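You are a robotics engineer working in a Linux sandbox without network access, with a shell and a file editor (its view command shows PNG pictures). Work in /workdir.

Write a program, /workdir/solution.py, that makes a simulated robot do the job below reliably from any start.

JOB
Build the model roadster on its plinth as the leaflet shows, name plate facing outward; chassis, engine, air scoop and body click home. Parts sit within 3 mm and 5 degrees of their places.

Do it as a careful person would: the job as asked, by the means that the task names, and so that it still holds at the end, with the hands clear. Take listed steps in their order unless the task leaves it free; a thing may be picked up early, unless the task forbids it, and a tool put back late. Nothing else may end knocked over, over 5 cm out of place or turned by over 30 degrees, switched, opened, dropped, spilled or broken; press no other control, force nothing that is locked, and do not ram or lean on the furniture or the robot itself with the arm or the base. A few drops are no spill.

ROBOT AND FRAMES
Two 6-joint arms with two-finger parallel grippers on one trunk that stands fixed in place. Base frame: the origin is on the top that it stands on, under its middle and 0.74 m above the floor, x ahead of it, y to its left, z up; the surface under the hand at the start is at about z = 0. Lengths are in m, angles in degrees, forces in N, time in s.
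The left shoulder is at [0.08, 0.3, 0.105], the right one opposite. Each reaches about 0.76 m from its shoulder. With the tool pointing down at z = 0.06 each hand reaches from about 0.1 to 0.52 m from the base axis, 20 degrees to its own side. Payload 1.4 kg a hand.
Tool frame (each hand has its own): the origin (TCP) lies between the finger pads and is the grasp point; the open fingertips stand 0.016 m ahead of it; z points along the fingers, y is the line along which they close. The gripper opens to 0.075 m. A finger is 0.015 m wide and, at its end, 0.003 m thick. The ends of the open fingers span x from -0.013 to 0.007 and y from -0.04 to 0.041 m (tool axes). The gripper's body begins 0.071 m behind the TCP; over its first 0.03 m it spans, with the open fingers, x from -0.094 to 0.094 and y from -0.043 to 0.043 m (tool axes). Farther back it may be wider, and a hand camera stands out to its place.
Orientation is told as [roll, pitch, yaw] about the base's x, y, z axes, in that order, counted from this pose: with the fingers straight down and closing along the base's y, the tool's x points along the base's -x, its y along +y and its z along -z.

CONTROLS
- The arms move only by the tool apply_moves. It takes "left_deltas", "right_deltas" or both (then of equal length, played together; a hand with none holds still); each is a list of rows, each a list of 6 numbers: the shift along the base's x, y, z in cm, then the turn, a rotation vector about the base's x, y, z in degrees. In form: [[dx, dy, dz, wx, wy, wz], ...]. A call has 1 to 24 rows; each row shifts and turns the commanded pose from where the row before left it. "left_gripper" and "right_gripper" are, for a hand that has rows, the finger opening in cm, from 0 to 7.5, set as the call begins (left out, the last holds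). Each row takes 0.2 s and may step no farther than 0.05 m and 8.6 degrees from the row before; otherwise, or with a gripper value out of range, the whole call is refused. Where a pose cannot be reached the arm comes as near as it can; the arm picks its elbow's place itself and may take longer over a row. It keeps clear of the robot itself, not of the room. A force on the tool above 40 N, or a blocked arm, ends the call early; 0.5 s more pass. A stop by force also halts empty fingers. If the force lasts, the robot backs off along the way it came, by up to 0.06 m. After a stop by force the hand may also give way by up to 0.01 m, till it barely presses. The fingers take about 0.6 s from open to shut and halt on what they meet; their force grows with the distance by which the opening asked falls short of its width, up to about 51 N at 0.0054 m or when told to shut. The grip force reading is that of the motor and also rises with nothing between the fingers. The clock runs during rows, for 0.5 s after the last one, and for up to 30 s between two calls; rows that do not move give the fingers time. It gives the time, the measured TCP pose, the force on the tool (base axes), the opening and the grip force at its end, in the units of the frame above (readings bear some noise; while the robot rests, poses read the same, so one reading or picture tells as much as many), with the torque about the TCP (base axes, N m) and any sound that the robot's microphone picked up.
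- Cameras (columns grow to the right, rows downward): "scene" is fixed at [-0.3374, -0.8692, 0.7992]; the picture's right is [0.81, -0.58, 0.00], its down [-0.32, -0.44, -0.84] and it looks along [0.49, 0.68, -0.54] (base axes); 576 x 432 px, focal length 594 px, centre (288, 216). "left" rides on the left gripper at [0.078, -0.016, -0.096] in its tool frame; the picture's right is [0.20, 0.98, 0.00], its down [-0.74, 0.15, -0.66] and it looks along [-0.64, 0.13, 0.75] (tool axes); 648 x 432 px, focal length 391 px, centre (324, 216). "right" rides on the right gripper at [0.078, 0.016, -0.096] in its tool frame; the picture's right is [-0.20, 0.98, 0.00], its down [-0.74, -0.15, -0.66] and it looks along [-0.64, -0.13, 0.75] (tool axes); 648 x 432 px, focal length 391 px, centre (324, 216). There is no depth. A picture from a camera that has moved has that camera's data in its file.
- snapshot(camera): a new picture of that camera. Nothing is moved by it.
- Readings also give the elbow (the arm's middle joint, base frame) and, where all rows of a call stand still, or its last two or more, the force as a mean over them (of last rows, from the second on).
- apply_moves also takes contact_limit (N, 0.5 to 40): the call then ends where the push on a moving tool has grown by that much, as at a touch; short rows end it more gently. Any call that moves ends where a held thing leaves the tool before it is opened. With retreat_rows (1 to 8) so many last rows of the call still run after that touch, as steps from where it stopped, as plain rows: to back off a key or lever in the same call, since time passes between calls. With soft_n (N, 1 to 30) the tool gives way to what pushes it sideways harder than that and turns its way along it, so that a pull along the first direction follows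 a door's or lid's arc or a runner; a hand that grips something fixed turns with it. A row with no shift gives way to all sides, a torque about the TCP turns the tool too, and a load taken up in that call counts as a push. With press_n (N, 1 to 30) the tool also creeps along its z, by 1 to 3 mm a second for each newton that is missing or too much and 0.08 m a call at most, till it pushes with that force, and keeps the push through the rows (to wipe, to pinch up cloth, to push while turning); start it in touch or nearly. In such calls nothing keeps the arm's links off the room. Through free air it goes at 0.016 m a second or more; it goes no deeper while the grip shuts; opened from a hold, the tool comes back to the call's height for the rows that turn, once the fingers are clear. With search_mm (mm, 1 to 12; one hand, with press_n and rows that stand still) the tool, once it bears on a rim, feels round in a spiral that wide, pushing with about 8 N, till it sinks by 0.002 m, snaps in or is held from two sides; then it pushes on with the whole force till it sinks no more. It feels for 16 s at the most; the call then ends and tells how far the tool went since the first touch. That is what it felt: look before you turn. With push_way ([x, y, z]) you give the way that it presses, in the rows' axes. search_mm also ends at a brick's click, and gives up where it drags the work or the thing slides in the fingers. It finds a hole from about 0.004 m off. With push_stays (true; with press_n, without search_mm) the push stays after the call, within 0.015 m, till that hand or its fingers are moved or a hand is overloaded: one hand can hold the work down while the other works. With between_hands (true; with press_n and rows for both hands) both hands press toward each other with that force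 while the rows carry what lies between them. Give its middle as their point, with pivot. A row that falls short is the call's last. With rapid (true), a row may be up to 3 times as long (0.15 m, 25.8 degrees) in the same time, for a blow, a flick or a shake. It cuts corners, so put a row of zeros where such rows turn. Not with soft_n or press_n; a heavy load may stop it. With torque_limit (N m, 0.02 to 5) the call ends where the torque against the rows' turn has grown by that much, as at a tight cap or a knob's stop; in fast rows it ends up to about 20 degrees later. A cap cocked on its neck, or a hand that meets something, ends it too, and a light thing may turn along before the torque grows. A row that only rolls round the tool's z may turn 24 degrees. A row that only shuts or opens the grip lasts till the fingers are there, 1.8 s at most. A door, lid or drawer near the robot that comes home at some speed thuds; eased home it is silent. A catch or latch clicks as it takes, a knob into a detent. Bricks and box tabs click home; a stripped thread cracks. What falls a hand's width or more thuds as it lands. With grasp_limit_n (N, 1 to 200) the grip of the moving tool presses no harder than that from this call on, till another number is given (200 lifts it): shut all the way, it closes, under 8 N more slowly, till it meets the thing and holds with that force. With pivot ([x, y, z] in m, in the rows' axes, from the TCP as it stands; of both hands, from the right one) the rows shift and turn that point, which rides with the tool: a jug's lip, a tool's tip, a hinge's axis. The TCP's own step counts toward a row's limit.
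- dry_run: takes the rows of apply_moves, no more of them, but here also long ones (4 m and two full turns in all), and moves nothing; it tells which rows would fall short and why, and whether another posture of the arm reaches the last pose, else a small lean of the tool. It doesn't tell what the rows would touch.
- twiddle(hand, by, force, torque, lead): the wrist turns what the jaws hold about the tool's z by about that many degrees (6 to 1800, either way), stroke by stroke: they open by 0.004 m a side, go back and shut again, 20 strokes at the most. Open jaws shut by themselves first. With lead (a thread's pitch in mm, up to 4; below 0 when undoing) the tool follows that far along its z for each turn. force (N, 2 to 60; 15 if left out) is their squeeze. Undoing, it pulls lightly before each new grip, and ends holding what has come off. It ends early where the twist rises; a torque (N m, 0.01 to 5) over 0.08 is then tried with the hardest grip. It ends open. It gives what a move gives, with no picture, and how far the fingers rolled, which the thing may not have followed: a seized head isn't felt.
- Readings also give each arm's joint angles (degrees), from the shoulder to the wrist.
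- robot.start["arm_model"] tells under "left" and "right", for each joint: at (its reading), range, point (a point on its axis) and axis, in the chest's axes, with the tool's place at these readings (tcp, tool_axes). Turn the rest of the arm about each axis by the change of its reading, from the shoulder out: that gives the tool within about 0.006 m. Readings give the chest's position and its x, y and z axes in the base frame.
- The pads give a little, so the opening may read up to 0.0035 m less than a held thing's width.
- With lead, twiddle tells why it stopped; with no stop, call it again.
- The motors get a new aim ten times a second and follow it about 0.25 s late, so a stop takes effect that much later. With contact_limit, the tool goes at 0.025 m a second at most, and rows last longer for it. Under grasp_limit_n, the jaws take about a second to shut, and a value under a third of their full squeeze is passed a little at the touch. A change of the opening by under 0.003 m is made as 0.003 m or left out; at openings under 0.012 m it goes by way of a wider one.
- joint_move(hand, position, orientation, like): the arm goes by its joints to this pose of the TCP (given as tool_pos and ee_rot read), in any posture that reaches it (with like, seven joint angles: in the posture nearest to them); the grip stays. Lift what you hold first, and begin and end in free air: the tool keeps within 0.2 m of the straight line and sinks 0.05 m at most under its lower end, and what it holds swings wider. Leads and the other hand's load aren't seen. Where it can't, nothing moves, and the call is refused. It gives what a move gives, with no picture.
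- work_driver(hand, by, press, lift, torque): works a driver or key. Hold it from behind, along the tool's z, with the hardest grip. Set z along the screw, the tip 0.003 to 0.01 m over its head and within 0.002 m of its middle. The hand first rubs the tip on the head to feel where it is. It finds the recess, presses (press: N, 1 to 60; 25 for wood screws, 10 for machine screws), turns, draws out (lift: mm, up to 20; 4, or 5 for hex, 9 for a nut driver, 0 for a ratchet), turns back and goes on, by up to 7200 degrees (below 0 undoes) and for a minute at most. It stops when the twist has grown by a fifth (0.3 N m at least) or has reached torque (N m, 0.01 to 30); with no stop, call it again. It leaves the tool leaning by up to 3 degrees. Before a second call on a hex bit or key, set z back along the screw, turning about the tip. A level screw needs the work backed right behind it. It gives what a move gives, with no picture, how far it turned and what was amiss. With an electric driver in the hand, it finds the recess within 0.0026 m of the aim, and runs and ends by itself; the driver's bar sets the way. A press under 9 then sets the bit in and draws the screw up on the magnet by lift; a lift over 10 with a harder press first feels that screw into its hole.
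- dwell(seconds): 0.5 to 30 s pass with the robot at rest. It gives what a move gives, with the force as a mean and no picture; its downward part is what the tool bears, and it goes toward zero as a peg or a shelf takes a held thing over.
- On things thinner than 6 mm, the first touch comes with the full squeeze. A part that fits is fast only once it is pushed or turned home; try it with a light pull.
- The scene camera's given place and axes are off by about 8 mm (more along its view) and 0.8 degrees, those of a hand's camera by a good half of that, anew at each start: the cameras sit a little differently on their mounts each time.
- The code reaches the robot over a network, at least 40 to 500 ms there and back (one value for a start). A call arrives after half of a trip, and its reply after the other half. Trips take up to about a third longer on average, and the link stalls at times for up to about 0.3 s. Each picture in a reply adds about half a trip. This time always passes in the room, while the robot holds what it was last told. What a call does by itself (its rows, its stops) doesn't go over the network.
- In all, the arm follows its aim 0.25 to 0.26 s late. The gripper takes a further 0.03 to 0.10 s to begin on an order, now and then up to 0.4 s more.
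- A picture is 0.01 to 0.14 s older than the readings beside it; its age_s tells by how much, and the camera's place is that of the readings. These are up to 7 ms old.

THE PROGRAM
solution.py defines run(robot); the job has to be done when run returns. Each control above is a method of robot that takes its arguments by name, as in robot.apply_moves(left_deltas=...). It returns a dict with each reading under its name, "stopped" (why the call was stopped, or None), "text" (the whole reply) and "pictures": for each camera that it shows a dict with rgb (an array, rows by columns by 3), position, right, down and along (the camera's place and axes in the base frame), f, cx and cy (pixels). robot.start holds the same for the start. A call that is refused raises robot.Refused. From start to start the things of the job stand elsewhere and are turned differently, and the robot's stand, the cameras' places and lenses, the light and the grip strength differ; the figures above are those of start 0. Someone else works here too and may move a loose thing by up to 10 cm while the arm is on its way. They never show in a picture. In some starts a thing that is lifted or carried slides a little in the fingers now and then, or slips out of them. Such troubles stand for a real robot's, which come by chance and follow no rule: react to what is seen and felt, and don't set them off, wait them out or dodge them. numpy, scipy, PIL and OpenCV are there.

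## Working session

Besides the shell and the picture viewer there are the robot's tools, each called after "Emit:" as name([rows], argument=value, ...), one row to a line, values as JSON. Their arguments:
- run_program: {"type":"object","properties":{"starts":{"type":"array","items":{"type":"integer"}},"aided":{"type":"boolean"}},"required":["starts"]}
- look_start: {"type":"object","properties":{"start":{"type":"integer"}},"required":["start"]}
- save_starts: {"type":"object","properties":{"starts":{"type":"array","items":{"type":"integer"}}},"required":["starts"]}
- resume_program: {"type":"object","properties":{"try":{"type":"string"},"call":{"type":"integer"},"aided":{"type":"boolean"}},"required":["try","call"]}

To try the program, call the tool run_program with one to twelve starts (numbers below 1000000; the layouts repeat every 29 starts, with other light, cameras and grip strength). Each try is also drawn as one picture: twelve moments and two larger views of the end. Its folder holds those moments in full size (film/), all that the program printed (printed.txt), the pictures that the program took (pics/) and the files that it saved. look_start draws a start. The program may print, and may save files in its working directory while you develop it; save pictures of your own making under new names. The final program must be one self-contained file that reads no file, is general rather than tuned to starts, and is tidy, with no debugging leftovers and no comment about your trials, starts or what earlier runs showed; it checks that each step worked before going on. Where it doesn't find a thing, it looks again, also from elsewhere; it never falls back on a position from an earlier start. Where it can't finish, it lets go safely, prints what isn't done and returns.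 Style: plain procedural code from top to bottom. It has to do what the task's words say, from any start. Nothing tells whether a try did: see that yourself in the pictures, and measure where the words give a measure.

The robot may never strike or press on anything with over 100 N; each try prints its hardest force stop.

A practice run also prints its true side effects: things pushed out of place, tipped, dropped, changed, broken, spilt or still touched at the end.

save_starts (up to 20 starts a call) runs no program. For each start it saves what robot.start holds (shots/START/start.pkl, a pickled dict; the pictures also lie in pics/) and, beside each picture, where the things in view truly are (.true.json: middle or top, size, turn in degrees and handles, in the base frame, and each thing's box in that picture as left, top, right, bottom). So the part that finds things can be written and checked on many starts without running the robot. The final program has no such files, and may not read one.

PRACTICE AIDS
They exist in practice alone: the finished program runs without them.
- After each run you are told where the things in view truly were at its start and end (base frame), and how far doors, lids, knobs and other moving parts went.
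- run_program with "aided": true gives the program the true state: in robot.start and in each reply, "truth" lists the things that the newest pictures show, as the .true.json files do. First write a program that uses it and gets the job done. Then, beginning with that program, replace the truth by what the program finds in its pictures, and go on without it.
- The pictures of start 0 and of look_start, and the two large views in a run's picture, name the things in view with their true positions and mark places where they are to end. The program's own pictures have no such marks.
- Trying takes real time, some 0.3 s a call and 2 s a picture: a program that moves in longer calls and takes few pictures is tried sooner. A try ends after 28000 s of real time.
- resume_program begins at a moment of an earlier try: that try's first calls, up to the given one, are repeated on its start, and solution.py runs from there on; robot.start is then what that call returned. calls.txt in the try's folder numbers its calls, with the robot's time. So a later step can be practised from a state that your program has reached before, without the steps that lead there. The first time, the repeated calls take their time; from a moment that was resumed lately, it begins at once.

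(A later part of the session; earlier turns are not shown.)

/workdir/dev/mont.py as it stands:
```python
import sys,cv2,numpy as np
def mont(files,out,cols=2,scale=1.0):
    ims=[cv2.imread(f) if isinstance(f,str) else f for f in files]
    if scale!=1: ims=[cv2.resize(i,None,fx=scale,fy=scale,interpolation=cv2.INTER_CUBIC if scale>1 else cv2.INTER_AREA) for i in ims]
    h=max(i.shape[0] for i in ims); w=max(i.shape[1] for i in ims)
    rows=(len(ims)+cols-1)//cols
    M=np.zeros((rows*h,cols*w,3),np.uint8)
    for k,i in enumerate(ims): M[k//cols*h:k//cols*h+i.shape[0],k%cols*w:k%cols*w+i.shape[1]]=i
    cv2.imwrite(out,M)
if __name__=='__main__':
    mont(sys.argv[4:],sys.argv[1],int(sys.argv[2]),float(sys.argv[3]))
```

```bash
cd /workdir && cat src/60_find.py
```

```text
# ---------------------------------------------------------------- finding things

CHANCE = np.random.default_rng(1)
FIELD = np.mgrid[0.06:0.62:0.004, -0.54:0.54:0.004].transpose(1, 2, 0)


def new_thing(kind, T):
    return {"kind": kind, "model": KIT[kind], "pose": T, "built": None}


def bodies(things, but=()):
    return [(thing["model"], thing["pose"]) for thing in things if not any(thing is other for other in but)]


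def relief(things, all_of_them=False):
    """Height map, a mm to the cell, of what a loose part may lie on, or of all things."""
    heights = np.zeros((700, 1200), np.float32)
    solids = [carry(thing["pose"], corners) for thing in things if all_of_them or thing["built"] or thing["kind"] in FLOORS
              for corners in thing["model"]["solids"][: 1 if "board" in thing["kind"] and not all_of_them else None]]
    for corners in sorted(solids, key=lambda c: c[:, 2].max()):
        cv2.fillConvexPoly(heights, cv2.convexHull(np.rint(corners[:, 1::-1] / MM + (600, 0)).astype(np.int32)), corners[:, 2].max())
    return heights


def height_at(heights, points):
    cells = (points[..., :2] / MM + (0.5, 600.5)).astype(int)
    return heights[cells[..., 0].clip(0, 699), cells[..., 1].clip(0, 1199)]


def lowered(model, poses, heights):
    """The poses let down until they touch, and how far their weight is above the highest ground beneath."""
    feet = carry_each(poses, model["feet"])
    ground = height_at(heights, feet)
    poses = shifted(poses, (ground - feet[..., 2]).max(-1)[..., None] * UP)
    return poses, carry_each(poses, model["weight"])[..., 2] - ground.max(-1)


def likely_places(model, views, heights, count):
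    """Places on the table where the views agree on the model's main paint."""
    paint = np.bincount(model["paint"][model["paint"] != ANY]).argmax()
    size = np.ptp(model["corners"], axis=0)
    points = np.float32(np.dstack([FIELD, height_at(heights, FIELD) + min(size[2] / 2, 0.012)]))
    gains, telling = zip(*[evidence(view, points, paint) for view in views])
    heat = (np.sum(np.maximum(gains, -0.2), 0) / (np.sum(telling, 0) + 1)).clip(0).astype(np.float32)
    blur = np.median(size) / 0.012
    heat = cv2.GaussianBlur(heat, (0, 0), blur) - 0.7 * cv2.GaussianBlur(heat, (0, 0), 2 * model["radius"] / 0.006)
    peaks = np.argwhere((heat == cv2.dilate(heat, np.ones((9, 9)))) & (heat > max(0.3 * heat.max(), 0.005)))
    return [np.float64(points[i, j]) for i, j in sorted(peaks, key=lambda at: -heat[at[0], at[1]])[:count]]


def best_views(views, model, point, count):
    """The views that show most of what lies at this point, and largest."""
    cloud = point + np.vstack([np.zeros(3), np.eye(3), -np.eye(3)]) * model["radius"] * (0.7, 0.7, 0.2)
    worth = [view["telling"].take(pixel_of(view, cloud)).mean() ** 2 / np.linalg.norm(view["pose"][:3, 3] - point) for view in views]
    return [views[k] for k in np.argsort(worth)[::-1][:count] if worth[k] > 0.3]


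def climb(model, poses, views, heights, steps, keep, tilt=1.0, count=120, by_edges=False):
    """Shift and turn poses at random towards better scores, resting on the heights if any. Returns those kept, best first."""
    sitting = lowered(model, poses, np.zeros((700, 1200), np.float32))[1]
    for step in steps:
        moves = CHANCE.normal(size=(len(poses), 9, 6)) * step * np.r_[1, 1, 0.6, np.array([0.6 * tilt, 0.6 * tilt, 0.8]) / model["radius"]]
        moves[:, 0], moves[:, :3 if heights is None else 6, 3:5] = 0, 0
        R = Rotation.from_rotvec(moves[..., 3:].reshape(-1, 3)).as_matrix().reshape(-1, 9, 3, 3) @ poses[:, None, :3, :3]
        tried, raised = pose(R, carry_each(poses, model["middle"])[:, None] + moves[..., :3] - R @ model["middle"]), sitting[:, None]
        if heights is not None:
            tried, raised = lowered(model, tried, heights)
        total, shown = (score.reshape(-1, 9) for score in colour_scores(model, tried.reshape(-1, 4, 4), views, count))
        scores = total - 0.15 * shown * ((raised - sitting[:, None]) / MM).clip(0)
        if by_edges and step < 6 * MM:
            scores += 1.5 * edge_scores(model, tried.reshape(-1, 4, 4), views, 5 if step > 2 * MM else 2.5).reshape(-1, 9)
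        order = np.argsort(-scores.max(1))[: max(keep, int(0.7 * len(poses)))]
        poses, sitting = tried[order, scores.argmax(1)[order]], sitting[order]
    return poses


def like(model, T, near):
    """The pose that looks the same as T and is turned least from near."""
    options = T @ model["alike"]
    T = options[np.einsum("kij,ij->k", options[:, :3, :3], near[:3, :3]).argmax()]
    if model["round"] is not None:
        about = turn_of(T[:3, :3].T @ near[:3, :3])[model["round"]]
        T = T @ pose(spin(model["round"], about))
    return T


def gap_between(model, A, B):
    """Distance between the middles and angle between two poses of a model, its likenesses aside."""
    return apart(like(model, A, B) @ pose(p=model["middle"]), B @ pose(p=model["middle"]))


def lettering(view, T):
    """From -1 to 1, whether the view shows the dark line of letters where the name plate at this pose has it."""
    points = carry(T, np.array([[(x, -2, z) for x in np.arange(-21, 21, 0.5)] for z in (17, 12.3, 21.7)]) * MM)
    facing, seen = unit(T[:3, 3] - view["pose"][:3, 3]) @ T[:3, 1], in_view(view, points).all(0)
    if facing < 0.25 or seen.mean() < 0.4:
        return 0.0
    line, below, above = LOGS[view["rgb"][..., 0].take(pixel_of(view, points[:, seen]))].mean(1)
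    return facing * np.clip((min(below, above) - line - 0.025) / 0.025, -1, 1)


def red_dots(view, T):
    """From -1 to 1, whether the view shows the two red dots where the air scoop at this pose has them."""
    patch = [(0, 0, 0), (0, 1, 0), (0, -1, 0), (0, 0, 1), (0, 0, -1)]
    points = carry(T, (np.array([(11.2, y, z) for z in (10.5, 4.2) for y in both(3.1)])[:, None] + patch) * MM)
    facing = unit(view["pose"][:3, 3] - T[:3, 3]) @ T[:3, 0]
    if facing < 0.2 or not in_view(view, points).all():
        return 0.0
    redness = hues(view["rgb"].reshape(-1, 3)[pixel_of(view, points)])[..., 0].mean(1)
    return 2 * facing * np.clip((redness[:2].min() - redness[2:].max() - 0.04) / 0.2, -1, 1)


def merit(model, T, views, others):
    """How well the model at this pose shows in the views, by colours and edges, and in how many whole views."""
    total = shown = 0.0
    things = [(model, T)] + others
    telltale = np.bincount(model["paint"])[model["paint"]]
    telltale = np.sqrt(telltale.max() / telltale)
    for view in views:
        points, normals = carry(T, model["spot"][:500]), model["normal"][:500] @ T[:3, :3].T
        facing = (unit(view["pose"][:3, 3] - points) * normals).sum(1).clip(0) * 4 / len(points)
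        index = np.flatnonzero(facing)
        index = index[unhidden(view, points[index], things)]
        gain, telling = evidence(view, points[index], paints_facing(model["paint"][index], normals[index]))
        total += gain @ (facing[index] * telltale[index])
        shown += (0.5 + 0.5 * telling) @ facing[index]
        total += lettering(view, T) if model is KIT["name plate"] else red_dots(view, T) if model is KIT["air scoop"] else 0
        index = outline(view, model, T, things, 5000)
        if len(index) > 5:
            found = match_edges(view, carry(T, model["edge"][index]), model["way"][index] @ T[:3, :3].T, 1.2)[1]
            total += (found - 0.35) @ model["length"][index] / (3 * np.ptp(model["corners"], axis=0).sum()) * 2
    return total / (shown + 0.5), shown


def nearby(things, point, reach):
    return [(model, T) for model, T in things if np.linalg.norm(carry(T, model["middle"]) - point) < model["radius"] + reach]


def spreads_for(model):
    return (3, 1.5, 1) if model["radius"] < 0.04 else (6, 3, 1.5, 1)


def scenery(things, point, reach):
    """What a part near this point may lie on, and what may hide it."""
    return {"heights": relief(things), "clutter": relief(things, True),
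            "others": nearby(bodies([thing for thing in things if "board" not in thing["kind"]]), point, reach + 0.03)}


def laid_flat(model, T, scene):
    """The pose squared to the ground, if it is nearly so and the ground is level there; else None."""
    T = like(model, T, pose(spin(2, heading(T @ pose(spin(2, 90 * DEG))) - 90 * DEG))) if model["round"] == 1 else T
    axis = np.abs(T[2, :3]).argmax()
    R = turn(np.cross(T[:3, axis] * np.sign(T[2, axis]), UP)) @ T[:3, :3]
    flat = lowered(model, pose(R, carry(T, model["middle"]) - R @ model["middle"]), scene["heights"])[0]
    feet = carry(flat, model["feet"])[:, None] + spin(2, np.arange(4) * 90 * DEG)[:, 0] * 0.002
    level = np.ptp(height_at(scene["clutter"], feet)) < 0.5 * MM
    return flat if level and apart(flat, T)[1] < 9 * DEG and abs(flat[2, 3] - T[2, 3]) < 0.005 else None


def inside(things, point):
    """Whether a point lies within any of these things."""
    depths = [(depth_in(model, carry(inv(T), [point]))[0], model["hole"]) for model, T in things]
    return any(depth[~hole].min() < -MM and depth[hole].min(initial=1) > 0 for depth, hole in depths)


def judged(model, poses, views, scene, count, weights=None):
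    """The first few distinct poses laid on the views, as (merit, whole views, pose), best first. Square poses count as likelier."""
    found, begun = [], []
    for T in poses:
        if len(found) < count and all(d > 3 * MM or a > 15 * DEG for d, a in (gap_between(model, T, B) for B in begun)):
            begun.append(T)
            flat = laid_flat(model, T, scene)
            resting = belief((3, 3, 0.7), (2.5, 2.5, 8) if flat is None else (0.2, 0.2, 8))
            T = fit([(model, np.eye(4))], T if flat is None else flat, views, scene["others"], resting if weights is None else weights,
                    None, spreads_for(model), 200)[0]
            worth, shown = merit(model, T, views, scene["others"])
            likely = 0.03 * (T[2, 2] > 0.9) - 0.08 * (model["round"] != 1 and np.abs(T[2, :3]).max() < np.cos(6 * DEG))
            found.append((worth + likely - inside(scene["others"], carry(T, model["middle"])), shown, T))
    return sorted(found, key=lambda guess: -guess[0])


def place_for(things, step):
    """Where a step's part belongs, going by where its floor lies."""
    *place, degrees = step[2]
    return things[FLOORS.index(step[1])]["pose"] @ pose(spin(2, degrees * DEG), np.multiply(place, MM))


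def racks_of(kind, things):
    return [place_for(things, rack) for rack in RACKS if rack[0] == kind]


def guesses(kind, point, views, things, scene, count, by_edges):
    """Poses of a part that may lie at this point, as (merit, whole views, pose), best first."""
    model = KIT[kind]
    turns = (spin(2, np.arange(16) * 22.5 * DEG + CHANCE.uniform())[:, None] @ model["rests"][np.r_[0, 0, :len(model["rests"])]]).reshape(-1, 3, 3)
    anchors = (model["spot"][CHANCE.integers(len(model["spot"]), size=len(turns))] + model["middle"]) / 2
    begins = pose(turns, point - (turns @ anchors[..., None])[..., 0])
    racks = [T for T in racks_of(kind, things) if np.linalg.norm(T[:3, 3] - point) < 0.04]
    found = [(worth + 0.1, shown, T) for worth, shown, T in judged(model, racks, views, scene, 2, belief((3, 3, 0.7), 1))]
    ring = point + spin(2, np.arange(16) * 22.5 * DEG)[:, 0] * model["radius"] * np.resize((0.2, 0.6), (16, 1))
    cluttered = (height_at(scene["clutter"], ring) - height_at(scene["heights"], ring)).max() > 0.004
    for heights in [scene["heights"]] + [scene["clutter"]] * int(cluttered):
        poses = climb(model, begins, views, heights, np.geomspace(0.3 * model["radius"], 0.6 * MM, 9), 24, by_edges=by_edges)
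        found += judged(model, poses, views, scene, count)
    return sorted(found, key=lambda guess: -guess[0])


def propped(model, poses, views, scene):
    """Poses near these in which a part may lean on something, as (merit, whole views, pose), best first."""
    poses = climb(model, np.repeat(poses, 12, 0), views, None, np.geomspace(0.005, 0.6 * MM, 12), 6, 2.0, by_edges=True)
    return judged(model, poses, views, scene, 2, belief(2, 5))


def mistakable(model, T):
    """Poses in which the model's main piece fills about the same space as at T."""
    turns, low, high = Rotation.create_group("O").as_matrix(), model["solids"][0].min(0), model["solids"][0].max(0)
    turns = turns[np.abs(np.abs(turns) @ model["half"] - model["half"]).max(1) < 0.2 * model["half"].min() + 0.5 * MM]
    return T @ pose(turns, (low + high) / 2 - turns @ (low + high) / 2)


def spot_part(kind, pictures, things, in_vain):
    """The best guess at where a part lies, from pictures of the whole table, with its merit.

    A place counts the less, the more often it was looked at in vain.
    """
    model, heights = KIT[kind], relief(things)
    views = [backdrop(picture, things) for picture in pictures]
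    found = [(-9.0, None)]
    for point in likely_places(model, views, heights, 3 + len(in_vain)) + [T[:3, 3] for T in racks_of(kind, things)[:1]]:
        chosen, scene = best_views(views, model, point, 4), scenery(things, point, model["radius"])
        if chosen:
            options = guesses(kind, point, chosen, things, scene, 3, model["paints"][0] == CHROME)
            options += judged(model, mistakable(model, options[0][2]), chosen, scene, 8 * (kind == "air scoop"))
            found += [(worth - 0.3 * sum(np.linalg.norm(carry(T, model["middle"]) - place) < 0.025 for place in in_vain), T)
                      for worth, _, T in options]
    return max(found, key=lambda guess: guess[0])


def slab_of(kind):
    """The flat block that a board or the plinth chiefly is."""
    model = build([(KIT[kind]["solids"][0] / MM, list(PAINTS)[KIT[kind]["paints"][0]], "sharp")], 3)
    top = model["normal"][:, 2] > 0.5
    model.update({key: model[key][top] for key in ("spot", "normal", "paint")}, feet=model["corners"], weight=model["middle"])
    return model


def find_floors(arms, pictures):
    """Find the boards and the plinth, and from them the arms' errors."""
    flat = np.zeros((700, 1200), np.float32)
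    views = [backdrop(picture, []) for picture in pictures]
    floors, sightings = [], []
    for kind, side, turns in zip(FLOORS, (1, -1, 0), ([-90], [-90], range(0, 180, 15))):
        slab = slab_of(kind)
        points = [p for p in likely_places(slab, views, flat, 4) if p[1] * side >= 0]
        poses = np.array([pose(spin(2, a * DEG), p) for p in points for a in turns])
        T = climb(slab, poses, views, flat, np.geomspace(0.03, 0.003, 10), 3, 0, 300)[0]
        floors.append(dict(new_thing(kind, T), model=slab))
    for spreads in ((6, 3, 1.5), (6, 3, 1.5, 1), (2, 1, 1), (1.5, 1)):
        rough, sightings = not sightings, []
        for picture, view in zip(pictures, views):
            for floor in floors:
                model, T = floor["model"], floor["pose"]
                if in_view(picture, carry(T, model["spot"][:200])).mean() < 0.12:
                    continue
                if rough:
                    T = climb(model, np.array([T] * 3), [view], flat, np.geomspace(0.012, 0.001, 14), 2, 0, 800)[0]
                T, found, firmness = fit([(model, np.eye(4))], T, [picture], (), belief(8, 2), None, spreads, 400)
                if found > 0.45:
                    sightings.append(sighting(picture, floor, T, firmness))
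        calibrate(arms, sightings, 6)
        for picture in pictures:
            picture["pose"] = tool_at(picture["arm"], picture["angles"]) @ picture["arm"]["mount"]
        if spreads == (2, 1, 1):
            for floor, count in zip(floors, (2, 4, 2)):
                face_floor(floor, pictures, count)
    return floors, sightings


def face_floor(floor, pictures, count):
    """Tell from its fittings which of its likely ways round a board or the plinth lies."""
    model, middle = KIT[floor["kind"]], floor["model"]["middle"]

    def fittings_found(T):
        found = []
        for picture in pictures:
            index = outline(picture, model, T, [(model, T)])
            index = index[model["piece"][index] > 0]
            if len(index):
                found += list(match_edges(picture, carry(T, model["edge"][index]), model["way"][index] @ T[:3, :3].T, 1.5)[1])
        return np.mean(found or 0)

    turns = spin(2, np.arange(count) * 2 * np.pi / count)
    floor.update(model=model, pose=max(floor["pose"] @ pose(turns, middle - turns @ middle), key=fittings_found))


def find_leaflet(pictures, floors):
    """Stand the leaflet where it covers the most pixels of paper and the fewest of table."""
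    eyes, rays, gains = [], [], []
    for view in (backdrop(picture, floors) for picture in pictures):
        pixels = np.argwhere(view["telling"][::14, ::14])[:, ::-1] * 14
        rays.append(sight(view, pixels))
        eyes.append(np.broadcast_to(view["pose"][:3, 3], rays[-1].shape))
        gains.append(evidence(view, eyes[-1] + rays[-1], list(PAINTS).index("paper"))[0])
    eyes, rays, gains = map(np.concatenate, (eyes, rays, gains))
    options = []
    for yaw in np.radians([-12, -6, 0, 6, 12]):
        axes = spin(2, yaw) @ spin(1, LEAN)
        eye, ray = eyes @ axes, rays @ axes
        for x in np.arange(0.3, 0.62, 0.006):
            foot = np.array([x, 0, 0]) @ spin(1, LEAN)
            hits = eye - foot + ray * (foot[0] - eye[:, [0]]) / np.maximum(ray[:, [0]], 1e-3)
            sums, ends = np.histogram(hits[:, 1], 200, (-0.5, 0.5), weights=gains * (hits[:, 2] > 0))
            covered = np.convolve(sums, np.ones(84), "valid")
            options.append((covered.max(), x, ends[covered.argmax() + 42], yaw))
    _, x, y, yaw = max(options)
    T = pose(spin(2, yaw)) @ pose(p=(x, y, 0))
    return new_thing("leaflet", fit([(KIT["leaflet"], np.eye(4))], T, pictures, (), belief((6, 6, 0.2), (0.1, 0.1, 3)), None, (6, 3, 1.5), 300)[0])
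```

```bash
cd /workdir && grep -n -B28 -A12 "pop" runs/027_start53/log.txt | cut -c1-200; grep -l "pop" runs/*/log.txt; ls runs/027_start53; grep -h "heard" runs/*/log.txt | sed 's/.*!!//' | sort | uniq -c | sort -rn | head -20
```

```text
85-[221 96s] DONE radiator
86-[227 100s] inspect air scoop #42 [445. 187.  11.] yaw -53 up [-0.22, -0.31, 0.92] [(1.12, 0), (1.02, 88), (0.91, 179), (0.91, 90)] 2.4
87-[227 101s] PLAN air scoop left final width 22 tilt 29 44 cost 7.4
88-[229 102s]   refit air scoop #43 0.74 [-0.3  1.1 -0.   0.4 -0.2 -1.4]
89-[236 102s]   gripped 21.1 of 22.2 [ 0.3  0.3 -0.4 -0.3  0.2  0.2]
90-[239 102s]   load #44 0.74 [-1.7 -0.  -0.  -0.  -2.   0. ]
91-[243 102s]   load #45 0.81 [-0.1  0.   0.   0.  -1.  -0. ]
92-[243 103s]   refit plinth #46 0.72 [-0.2  0.1 -0.6  0.1 -0.2  0.2]
93-[246 103s]   load #47 0.81 [-0.1  0.   0.  -0.  -0.6 -0. ]
94-[246 104s]   refit plinth #48 0.72 [ 0.3  0.3  0.   0.1 -0.2  0.1]
95-[249 104s]   hover [-0.3  0.1  7.4 -0.  -0.1 -0.3]
96-[251 104s]   down 3 0 [ 0.2 -0.8  5.6  0.  -0.1 -0. ] 21.1
97-[252 104s]   down 3 5 [0.4 1.2 5.7 0.3 0.1 0.1] 21.1
98-[253 104s]   down 2 7 [-1.3  2.4  5.8  0.4  0.3 -0.1] 21.1
99-[254 104s]   down 2.5 10 [ 0.9 -4.8  5.5 -0.9  0.3  0.3] 21.1
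100-[255 104s]   down 1 0 [ 1.8 -4.4  5.2 -0.1  0.3  0.4] 21.1
101-[258 104s]   load #49 0.82 [-0.1 -0.   0.  -0.1 -0.4  0.2]
102-[258 105s]   refit plinth #50 0.72 [-0.3 -0.5 -0.1 -0.1  0.1 -0. ]
103-[260 106s]   refit plinth #51 0.69 [ 0.   1.   0.9 -0.1 -0.2 -0.1]
104-[260 107s]   load2 #52 0.74 [ 1.6  0.1 -2.  -0.1  0.3 -0.2]
105-[262 107s]   hover [-0.1 -0.2  7.9 -0.1  0.1  0.1]
106-[264 107s]   down 3 0 [ 1.1 -0.   4.8 -0.  -0.3  0.2] 21.1
107-[265 107s]   down 3 5 [ 0.8  0.4  2.2 -0.  -0.2  0.1] 21.1
108-[266 107s]   down 7 0 [ 0.1  0.5  1.1  0.1  0.1 -0.1] 21.1
109-[267 107s]   down 12 0 [-0.5  1.4 -0.1  0.3  0.3 -0.1] 21.1
110-[268 107s]   down 17 0 [-1.1  2.8 -0.8  0.7  0.5 -0.1] 21.1
111-[270 107s]    !! ['heard: snap'] None
112-[270 107s]   down 22 0 [-2.1  5.  -3.2  0.8  0.5 -0.1] 21.1
113:[272 107s]    !! ['heard: pop'] None
114-[272 107s]   down 1 0 [ 1.5  0.6  2.4 -1.1 -0.9  0.2] 21.1
115-[277 107s] DONE air scoop
116-[286 111s] inspect seat #53 [ 362. -145.   22.] yaw -65 up [0.0, 0.0, 1.0] [(1.48, 0), (0.91, 179), (0.78, 179), (0.56, 179)] 2.8
117-[286 112s] PLAN seat right final width 7 tilt 15 15 cost 1.2
118-[290 113s]   refit seat #54 0.75 [ 0.7 -0.4  0.2  0.3  0.1  1.4]
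119-[294 113s]   gripped 5.9 of 7.0 [ 0.   0.  -1.1  0.2  0.1  0.2]
120-[297 113s]   load #55 0.75 [-0.3 -0.2 -0.1  0.5 -0.8  0.1]
121-[299 114s]   load #56 0.82 [-0.1 -0.  -0.1  0.1  0.5  0.1]
122-[299 115s]   refit plinth #57 0.62 [-0.1 -0.7  0.3 -0.5 -0.1 -0.4]
123-[302 115s]   load #58 0.81 [ 0.   0.  -0.1  0.1  0.1  0. ]
124-[302 116s]   refit plinth #59 0.6 [ 0.3 -0.2  0.6 -0.1  0.1 -0.1]
125-[304 116s]   load #60 0.66 [ 0.1  0.1 -0.1  0.1 -0.   0.1]
runs/027_start53/log.txt
calls.txt
end.jpg
film
film.png
log.txt
o
pics
printed.txt
solution.py
    168  ['heard: snap'] None
      2  ['heard: snap', 'stops so far: 1, the hardest at 40 N'] None
      1 [16 1s] 3 7 [ 0.6 -1.6  6.3 -0.   0.1 -0. ] -> [ 2.6 -2.2 -0.7 -1.3 -0.  -0.3] 10.2 ['the left tool went since the first touch: [0.0023, -0.0003, -0.007]', 'heard: snap', 'stopped in row 2 (left hand): it sank and bears again, or is held from two sides; the commanded pose is now the measured one'][-1.1, 0.9, -4.0] stopped in row 2 (left hand): it sank and bears again, or is held from two sides; the commanded pose is now the measured one
      1  ['heard: pop'] None
```

```bash
cd /workdir && for f in runs/02[67]_start*/log.txt; do python - "$f" <<'E'
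import sys,re
L=open(sys.argv[1]).read().split('\n');plan=''
for i,l in enumerate(L):
    if 'PLAN' in l: plan=l.split('PLAN')[1]
    if 'snap' in l:
        d=[x for x in L[i+1:i+6] if ' down ' in x][:2]
        f=lambda x:' '.join(re.sub(r'[\[\]]',' ',x.split('down')[1]).split()[:5])
        print(sys.argv[1][5:16],re.sub('final width|cost.*|tilt','',plan)[:32].ljust(32),' | '.join(map(f,d)))
E
done | sort -k2,2 | awk '{$1=$1};1'
```

```text
026_start34 air scoop left 14 7 7 22 400 -0.2 0.1 -2.1 | 1 0 0.7 -1.1 0.3
026_start35 air scoop left 22 14 15 17 0 -0.9 1.7 -2.1 | 1 0 -0.4 0.4 -0.
026_start36 air scoop left 14 1 0 17 0 0.5 -0.4 -1.3 | 1 0 0.3 -0.2 -0.2
026_start37 air scoop left 22 7 7 17 0 0.2 0.8 -1.2 | 1 0 0.9 0.2 0.4
026_start40 air scoop left 14 0 0 17 0 1.5 0.8 -1.5 | 1 0 1.1 0.2 -0.3
026_start42 air scoop left 14 15 15 17 0 -4.3 -2.1 -0.9 | 1 0 -1.7 -2.3 2.6
026_start43 air scoop left 14 7 7 17 0 0. 0.3 -0.5 | 1 0 0. -0.1 0.1
026_start44 air scoop left 14 0 0 17 0 0.4 0.2 -0.8 | 1 0 0.4 0.2 0.6
026_start47 air scoop left 14 2 0 17 0 0.4 0.5 -1.8 | 1 0 0.2 0.1 0.4
026_start51 air scoop left 22 24 44 17 0 -3.7 -1.9 -4.1 | 1 0 0.7 -1.6 0.1
027_start45 air scoop left 14 22 22 17 0 -0.9 0.2 -3.2 | 1 0 0.1 -0.3 -0.1
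027_start48 air scoop right 14 0 0 17 0 -0.5 -0.1 -1.9 | 1 0 -0.4 0.2 -0.
027_start49 air scoop left 22 7 7 17 0 -0.7 0.4 -2.3 | 1 0 -0.4 0. -0.3
027_start52 air scoop left 14 14 14 17 0 0.3 -0.2 -3. | 1 0 0.5 -0.7 -1.1
027_start53 air scoop left 22 29 44 22 0 -2.1 5. -3.2 | 1 0 1.5 0.6 2.4
027_start55 air scoop left 14 0 0 22 400 -1.9 -0.4 -3.1 | 1 0 -0.8 -1.1 -1.3
027_start56 air scoop left 14 0 0 17 0 -0.4 -0.8 -3.3 | 1 0 -0. -0.8 -1.9
027_start57 air scoop left 14 14 15 17 0 -0. 2.5 -2.3 | 1 0 0.6 1.6 0.6
027_start65 air scoop left 14 0 0 17 0 1. -0.3 -0.6 | 1 0 0.6 0.1 0.7
027_start80 air scoop left 22 27 44 17 0 -6.1 -0.7 -5. | 1 0 -2.4 -0.9 -0.3
026_start34 body left 58 7 7 22 0 -0.6 -2. -2.1 | 1 0 0.7 -2.2 -0.3
026_start35 body left 58 7 7 22 0 1. 1. -2.9 | 1 0 1.9 0.2 -0.4
026_start36 body left 58 7 7 22 136 0.5 0.4 -2.8 | 1 0 1. -0. -0.7
026_start37 body left 58 7 7 22 0 0.1 0.7 -3.8 | 1 0 0.9 0.7 -0.7
026_start40 body left 58 14 14 22 0 -0.9 0.9 -2.6 | 1 0 0.6 -0.2 -0.1
026_start42 body left 58 7 7 17 0 -0.1 -0.1 -3.9 | 1 0 0.8 0.1 -1.1
026_start43 body left 58 7 7 22 0 0.4 1.2 -2.6 | 1 0 1. 0.6 -1.6
026_start44 body right 58 22 22 17 0 -1.7 -2.1 -2.9 | 1 0 0.4 -0.9 0.8
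026_start47 body right 58 22 22 22 0 -2.1 -2.1 -5.4 | 1 0 0.9 -0.6 -0.2
026_start51 body left 58 6 6 22 0 -3.3 1.5 -5.1 | 1 0 -0.8 -0. -0.6
027_start45 body right 58 11 7 22 0 -0.5 -1.2 -2. | 1 0 -0.2 -0.9 -0.3
027_start48 body right 58 0 0 22 0 -3.6 -0.9 -3.3 | 1 0 -1.9 -0.2 -1.
027_start49 body left 58 12 7 22 136 -2.1 -0.9 -3.2 | 1 0 -1.2 -1. -0.7
027_start52 body right 58 7 7 22 0 1.4 -0.9 -5.2 | 1 0 1.5 -0.5 -1.2
027_start53 body right 58 7 7 22 0 -1.3 -1.2 -3.9 | 1 0 -0.9 -0.5 -0.7
027_start55 body left 58 7 7 22 0 -0.1 0.8 -2. | 1 0 0.3 0.4 -0.1
027_start56 body right 58 15 15 22 0 -1.2 -1.2 -5.3 | 1 0 0.2 1.1 -1.
027_start57 body right 58 2 7 17 0 -0.5 0.4 -4.3 | 1 0 0.2 0.6 -1.3
027_start65 body left 58 7 7 22 0 0.4 0. -2.1 | 1 0 0.8 -0.7 -0.3
027_start80 body left 58 6 7 27 0 -3.5 2.9 -5.4 | 1 0 0.4 1.1 -0.6
026_start34 chassis left 50 9 7 22 0 0.3 -3.4 -2.7 | 1 0 0.4 -1.9 -1.
026_start35 chassis left 50 0 0 17 0 1.6 0.4 -3.1 | 1 0 1.9 -0.1 -0.6
026_start36 chassis left 50 3 0 22 0 0.9 -0.1 -2.7 | 1 0 0.7 0.1 -1.
026_start37 chassis left 50 0 0 17 0 1.3 1.3 -2.7 | 1 0 1.4 0.7 -0.8
026_start40 chassis left 50 0 0 22 0 2.1 1.3 -3.5 | 1 0 1.3 0.1 -1.
026_start42 chassis left 50 3 0 22 0 1. -0.6 -4.6 | 1 0 0.9 -1.2 -1.4
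026_start43 chassis left 50 0 0 22 0 0.7 1.7 -2.1 | 1 0 0.3 0.5 -0.9
026_start44 chassis left 50 0 0 22 0 0.8 0.4 -3.4 | 1 0 0.8 -0.2 -0.9
026_start47 chassis left 50 0 0 17 0 2.2 1.9 -4.8 | 1 0 2.3 0.8 -2.1
026_start51 chassis left 50 0 0 17 0 -0.5 -3.1 -3.7 | 1 0 -0.5 -2.3 -0.9
027_start45 chassis right 50 30 30 22 0 -4. -4.6 -4.6 | 1 0 -0.2 -0.1 -0.7
027_start48 chassis right 50 26 30 22 0 2.1 -1.3 -6.1 | 1 0 -0.3 -0.9 -2.3
027_start49 chassis left 50 0 0 22 93 -0.6 -1. -3.3 | 1 0 -0.5 -0.4 -0.7
027_start52 chassis left 50 0 0 22 0 4. 0.9 -3.1 | 1 0 3.7 0.3 -0.3
027_start53 chassis left 50 0 0 22 0 -1.8 -0.6 -1.5 | 1 0 -1.1 -0.6 -0.1
027_start55 chassis left 50 0 0 22 0 -0.1 0.5 -6.4 | 1 0 -0.4 -0.3 -4.5
027_start56 chassis left 50 5 0 22 93 -0.8 -1.2 -2.4 | 1 0 -0.4 -0.9 -0.9
027_start57 chassis left 50 0 0 17 0 -0.6 -0.3 -3.1 | 1 0 -0.3 0. -0.9
027_start65 chassis left 50 3 0 22 0 1.1 -0.2 -2.4 | 1 0 1.1 -0.2 -1.
027_start80 chassis left 50 0 0 22 93 -1.4 -0.8 -3.8 | 1 0 -1.6 0.8 -0.3
026_start34 engine left 36 5 15 17 0 0.4 -0.1 -1.5 | 1 0 1.2 -1. -0.1
026_start35 engine left 35 7 9 17 0 -0.3 -0.3 -2.6 | 1 0 0.1 -0.6 -0.5
026_start36 engine left 35 9 22 22 0 -0.2 2.4 -0.9 | 1 0 0. 0.3 1.1
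026_start37 engine left 35 4 23 22 0 -2.6 0.6 -3.2 | 1 0 -0.4 -2.1 -0.2
026_start40 engine left 35 0 0 17 0 -0.8 -0.6 -1. | 1 0 -0.8 -0.6 0.2
026_start42 engine left 36 0 0 22 0 0.2 -0.7 -3.8 | 1 0 0.5 -1.3 -0.8
026_start43 engine left 36 0 0 17 0 2.1 1.2 -3.2 | 1 0 2. 1. -2.4
026_start44 engine left 35 12 14 17 0 -0.3 -0.9 -1.7 | 1 0 0.5 -1.8 -0.5
026_start47 engine left 36 9 22 22 0 -3.4 -1.4 -3.6 | 1 0 -0.5 -2.2 -0.4
026_start51 engine left 36 7 8 17 0 -0.1 -1.1 -3.4 | 1 0 0.6 -0.9 -1.2
027_start45 engine right 36 7 7 22 0 0.4 -1.3 -3. | 1 0 0.6 -0.2 -1.3
027_start48 engine left 36 15 15 17 0 -0.7 -0.5 -5.8 | 1 0 -0.1 -1.7 -2.1
027_start49 engine left 36 0 0 17 0 -1.9 -1.9 -3.9 | 1 0 -0.7 -0.9 -1.4
027_start52 engine left 36 7 8 17 0 -0.5 0.6 -2.9 | 1 0 -0.1 0.3 -1.3
027_start53 engine left 35 7 8 17 0 1.1 0.7 -1.1 | 1 0 1.1 -0.2 0.6
027_start55 engine left 36 0 0 22 0 1.6 1.1 -3. | 1 0 0.8 0.2 -1.
027_start56 engine left 36 17 29 22 0 -2.8 2.7 -3.9 | 1 0 0.3 -0.5 -0.3
027_start57 engine left 35 8 7 17 0 1.2 1.2 -3.3 | 1 0 1.6 0.7 -0.7
027_start65 engine left 35 9 22 17 0 -0.5 -0.9 -1.5 | 1 0 0. -2.5 -0.4
027_start80 engine left 36 7 7 17 0 -0.3 0.6 -3.1 | 1 0 -0.1 0.2 -0.8
```

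```bash
cd /workdir && cat dev/ed.py; cat dev/lib.py | head -60; ls dev; head -5 runs/027_start53/calls.txt; sed -n 268,274p runs/027_start53/calls.txt | cut -c1-200; ls runs/027_start53/pics | head; cat src/*.py | awk '{print length}' | sort -n | awk '{a[NR]=$1} END{print a[int(NR*.9)],a[int(NR*.95)],a[int(NR*.99)],a[NR]}'; cat src/*.py | awk 'length>130' | wc -l; df -h /workdir | tail -1
```

```text
def sub(path, old, new):
    path='/workdir/'+path; s=open(path).read(); assert s.count(old)==1,(path,old,s.count(old)); open(path,'w').write(s.replace(old,new))
def subfn(path,name,new):
    import re
    path='/workdir/'+path; s=open(path).read(); i=s.index('def '+name+'('); m=re.search(r'\n\n\n(?=\S)|\n\n(?=[A-Z])|\Z',s[i:])
    j=i+m.start(); open(path,'w').write(s[:i]+new.strip('\n')+(s[j:] if s[j:] else '\n'))
import sys,pickle,glob,os
sys.path.insert(0,'/workdir/dev')
for f in sorted(glob.glob('/workdir/src/*.py')): exec(compile(open(f).read(),f,'exec'))
from mont import mont
rx=lambda a:spin(0,a);ry=lambda a:spin(1,a);rz=lambda a:spin(2,a)
np.set_printoptions(precision=3,suppress=True,linewidth=200)
def rundir(run): return sorted(glob.glob(f'/workdir/runs/{run}*'))[0]
def load(run,k): return pickle.load(open(rundir(run)+f'/snap{k:03d}.pkl','rb'))
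def nsnap(run): return len(glob.glob(rundir(run)+'/snap*.pkl'))
def mkpic(d,cam=None):
    cam=cam or d['cam'];p=d['pictures'][cam]
    R=Rotation.from_matrix(np.c_[p['right'],p['down'],p['along']]).as_matrix()
    rgb=p['rgb'];tone=cv2.GaussianBlur((np.sqrt(rgb/255.)*255*256).astype(np.uint16),(0,0),0.6)
    free=np.zeros(rgb.shape[:2],bool);free[3:-3,3:-3]=True
    if cam!='scene':
        m=np.zeros(rgb.shape[:2],np.uint8)
        polys=[[(195,140),(245,160),(275,432),(0,432),(0,380)],[(410,105),(460,110),(648,290),(648,432),(460,432)],[(0,360),(648,360),(648,432),(0,432)]]
        for q in polys: cv2.fillPoly(m,[np.array(q)],1)
        if cam=='left': m=m[:,::-1]
        free&=m==0
    return dict(pose=pose(R,p['position']),f=p['f'],centre=np.array([p['cx']-.5,p['cy']-.5]),rgb=rgb,tone=tone,free=free,grain=1.0,cam=cam,d=d)
def truth(d,name):
    return [t for t in d['truth'] if t['name']==name]
def overlay(pic,things,scale=2,crop=True,pad=15,rot=True,others=(),text=None):
    im=(255*(pic['rgb'][:,:,::-1]/255.)**.7).astype(np.uint8)
    P=[project(pic,carry(T,m['edge'][outline(pic,m,T,list(things)+list(others),3000)]))[0] for m,T in things]
    A=np.vstack(P) if P else np.zeros((0,2))
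    x0=y0=0
    if crop and len(A):
        x0,y0=np.maximum(A.min(0)-pad,0).astype(int);x1,y1=(A.max(0)+pad).astype(int);im=im[y0:y1,x0:x1]
    if scale>20: scale=scale/max(im.shape[:2])
    im=cv2.resize(im,None,fx=scale,fy=scale,interpolation=cv2.INTER_CUBIC)
    cols=[(0,255,0),(255,0,255),(0,255,255),(255,255,0),(0,0,255),(255,128,0)]
    for k,p in enumerate(P):
        for u,v in ((p-[x0,y0]+.5)*scale-.5): cv2.circle(im,(int(round(u*16)),int(round(v*16))),10 if scale>2.5 else 4,cols[k%6],-1,cv2.LINE_8 if scale<=2.5 else cv2.LINE_AA,4)
    if rot and pic['cam']!='scene': im=cv2.rotate(im,cv2.ROTATE_180)
    if text is not None: cv2.putText(im,str(text),(3,15),0,.5,(0,0,0),3);cv2.putText(im,str(text),(3,15),0,.5,(0,255,255))
    return im
def rectify(pic,T,xr,yr,res=6,grid=10):
    # plane z=0 of T, ranges in mm
    xs=np.arange(xr[0],xr[1],1/res);ys=np.arange(yr[1],yr[0],-1/res)
    X,Y=np.meshgrid(xs,ys);P=carry(T,np.stack([X,Y,0*X],-1)*MM)
    im=sample(np.ascontiguousarray(pic['rgb'][:,:,::-1]),project(pic,P)[0]);im=(255*(im/255.)**.7).astype(np.uint8)
    for x in range(int(np.ceil(xr[0]/grid))*grid,int(xr[1]),grid):
        u=int((x-xr[0])*res);im[::4,u]=(0,255,255);cv2.putText(im,str(x),(u+1,10),0,.35,(0,255,0))
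    for y in range(int(np.ceil(yr[0]/grid))*grid+grid*(yr[0]%grid==0),int(yr[1]),grid):
        v=int((yr[1]-y)*res);im[v,::4]=(0,255,255);cv2.putText(im,str(y),(1,v-1),0,.35,(0,255,0))
    return im

NAMES={'model plinth':'plinth','thin-tyred axle':'front axle','fat-tyred axle':'rear axle','model radiator':'radiator','bucket seat':'seat','spare wheel':'spare wheel','model windscreen':'windscreen','name plate':'name plate','model chassis':'chassis','model engine':'engine','air scoop':'air scoop','roadster body':'body','chassis parts board':'chassis board','coach parts board':'coach board','roadster leaflet':'leaflet'}
def survey_data(d):
    D=pickle.load(open(d+'/data.pkl','rb'));tr={}
    for r in D:
        r['shot']['rgb']=cv2.imdecode(r['shot']['rgb'],1)
        for t in r['truth'] or []:
            if t['name'] in NAMES: tr[(t['name'],tuple(np.round(t['centre'],2)))]=dict(t,kind=NAMES[t['name']])
    arms={r['hand']:dict(hand=r['hand'],side=SIDES[r['hand']],errors=np.zeros(24),read_mount=r['read_mount'],mount=r['read_mount'],white=None) for r in D}
    return D,arms,list(tr.values())
def truth_pose(t,M):
    R=rz(t['yaw']*DEG);return pose(R,np.array(t['centre'])-R@M['middle'])
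b1.py
b2.py
b3.py
b4.py
base.py
body.pkl
bodyviews.pkl
c1.py
cal1.py
chassisviews.pkl
chassisviews2.pkl
colours.pkl
d1.py
dims.py
e1.py
e2.py
e3.py
e4.py
e5.py
ed.py
engineviews.pkl
f1.py
f2.py
f3.py
f4.py
fatviews.pkl
h1.py
h2.py
h3.py
h5.py
j1.py
k1.py
k2.py
k3.py
kin0.py
lib.py
m2.py
m_board.py
m_body.py
m_chassis.py
m_small.py
mont.py
p1.py
p2.py
p3.py
p4.py
p5.py
p6.py
p7.py
p8.py
plateviews.pkl
plinthviews.pkl
probe.py
q.py
r1.py
radiatorviews.pkl
s1.py
s2.py
s3.py
s4.py
s5.py
s6.py
s7.py
s8.py
s9.py
scoopviews.pkl
screenviews.pkl
seatviews.pkl
shapefit.py
show.py
solution_keep.py
spareviews.pkl
src_017
src_022
src_025
src_026
src_027
survey_pick.py
t1.py
t2.py
t3.py
tab.py
tail.py
thinviews.pkl
v1.py
w1.py
x_dry.py
x_fric.py
x_play.py
x_search.py
x_search2.py
x_survey.py
z1.py
1 2.7 s apply_moves
2 5.4 s apply_moves
3 9.5 s apply_moves
4 9.7 s snapshot
5 12.1 s apply_moves
268 503.7 s apply_moves
269 503.9 s dry_run
270 505.1 s apply_moves
271 505.3 s dry_run
272 507.0 s apply_moves
273 512.1 s apply_moves
274 513.0 s apply_moves
000_left.json
000_left.png
000_right.json
000_right.png
000_scene.json
000_scene.png
005_left.json
005_left.png
008_left.json
008_left.png
107 118 134 159
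34
/dev/vda        252G  8.7G   73G  11% /
```

Emit:
save_starts(starts=[34,35,36,37,40,42,43,44,45,47,48,49,51,52,53,55,56,57,65,80])

```text
shots/34: start.pkl, pics/000_scene.true.json, pics/000_right.true.json, pics/000_left.true.json
shots/35: start.pkl, pics/000_scene.true.json, pics/000_right.true.json, pics/000_left.true.json
shots/36: start.pkl, pics/000_scene.true.json, pics/000_right.true.json, pics/000_left.true.json
shots/37: start.pkl, pics/000_scene.true.json, pics/000_right.true.json, pics/000_left.true.json
shots/40: start.pkl, pics/000_scene.true.json, pics/000_right.true.json, pics/000_left.true.json
shots/42: start.pkl, pics/000_scene.true.json, pics/000_right.true.json, pics/000_left.true.json
shots/43: start.pkl, pics/000_scene.true.json, pics/000_right.true.json, pics/000_left.true.json
shots/44: start.pkl, pics/000_scene.true.json, pics/000_right.true.json, pics/000_left.true.json
shots/45: start.pkl, pics/000_scene.true.json, pics/000_right.true.json, pics/000_left.true.json
shots/47: start.pkl, pics/000_scene.true.json, pics/000_right.true.json, pics/000_left.true.json
shots/48: start.pkl, pics/000_scene.true.json, pics/000_right.true.json, pics/000_left.true.json
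shots/49: start.pkl, pics/000_scene.true.json, pics/000_right.true.json, pics/000_left.true.json
shots/51: start.pkl, pics/000_scene.true.json, pics/000_right.true.json, pics/000_left.true.json
shots/52: start.pkl, pics/000_scene.true.json, pics/000_right.true.json, pics/000_left.true.json
shots/53: start.pkl, pics/000_scene.true.json, pics/000_right.true.json, pics/000_left.true.json
shots/55: start.pkl, pics/000_scene.true.json, pics/000_right.true.json, pics/000_left.true.json
shots/56: start.pkl, pics/000_scene.true.json, pics/000_right.true.json, pics/000_left.true.json
shots/57: start.pkl, pics/000_scene.true.json, pics/000_right.true.json, pics/000_left.true.json
shots/65: start.pkl, pics/000_scene.true.json, pics/000_right.true.json, pics/000_left.true.json
shots/80: start.pkl, pics/000_scene.true.json, pics/000_right.true.json, pics/000_left.true.json
```

```bash
cd /workdir && cat runs/027_start53/pics/005_left.json; ls runs/027_start53/pics | head -50 | tr '\n' ' '; cat dev/s8.py | head -40
```

```text
{"position": [0.3892, 0.405, 0.3136], "right": [-0.6138, -0.759, 0.2171], "down": [-0.7887, 0.6017, -0.1259], "along": [-0.0351, -0.2486, -0.968], "f": 390.9, "cx": 324.0, "cy": 216.0, "age_s": 0.05}000_left.json 000_left.png 000_right.json 000_right.png 000_scene.json 000_scene.png 005_left.json 005_left.png 008_left.json 008_left.png 010_left.json 010_left.png 013_left.json 013_left.png 015_left.json 015_left.png 019_left.json 019_left.png 022_left.json 022_left.png 025_left.json 025_left.png 029_right.json 029_right.png 031_right.json 031_right.png 034_right.json 034_right.png 036_right.json 036_right.png 038_right.json 038_right.png 042_right.json 042_right.png 046_right.json 046_right.png 048_right.json 048_right.png 053_left.json 053_left.png 058_right.json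 058_right.png 064_left.json 064_left.png 066_left.json 066_left.png 076_left.json 076_left.png 081_left.json 081_left.png from lib import *
import time,re
def cases(runs,pat):
    for r in runs:
        for d in sorted(glob.glob(f'/workdir/runs/{r}*')):
            for l in open(d+'/log.txt'):
                mm=re.search(r'inspect ('+pat+r')[a-z ]* #(\d+).*\[\(([-\d.]+)',l)
                if mm: yield d.split('/')[-1],int(mm[2]),float(mm[3])
if __name__=='__main__':
  for r,n in [('025_start17',k) for k in (57,58,60,61,62,85)]+[('025_start22',43),('025_start25',0)][:1]:
    d,w,pics=restore(r,n);c=[t for t in w['things'] if t['kind']==d['kind'] and not t['built']];th=min(c,key=lambda t:apart(t['pose'],d['T0'])[0]);others=[t for t in w['things'] if t is not th];model=th['model']
    point=carry(d['T0'],model['middle']);views,scene=[backdrop(p,others) for p in pics],scenery(others,point,model['radius'])
    out=[]
    for be in (0,1,2,4):
      res=[]
      for rep in range(3):
        t=time.time()
        turns = (spin(2, np.arange(16) * 22.5 * DEG)[:, None] @ model["rests"]).reshape(-1, 3, 3)
        turns = np.vstack([turns, np.tile(spin(2, np.arange(16) * 22.5 * DEG), (2, 1, 1))])
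        anchors = (model["spot"][CHANCE.integers(len(model["spot"]), size=len(turns))] + model["middle"]) / 2
        begins = pose(turns, point - (turns @ anchors[..., None])[..., 0])
        poses = climb(model, begins, views, scene['heights'], np.geomspace(0.3 * model["radius"], 0.6 * MM, 9), 24,by_edges=be);t=time.time()-t
        f=judged(model,poses,views,scene,4);f=judged(model,[f[0][2],*mistakable(model,f[0][2])],views,scene,12);res.append(round(float(f[0][0]),2))
      out.append((be,res,round(t,1)))
    print(r,n,out)
```

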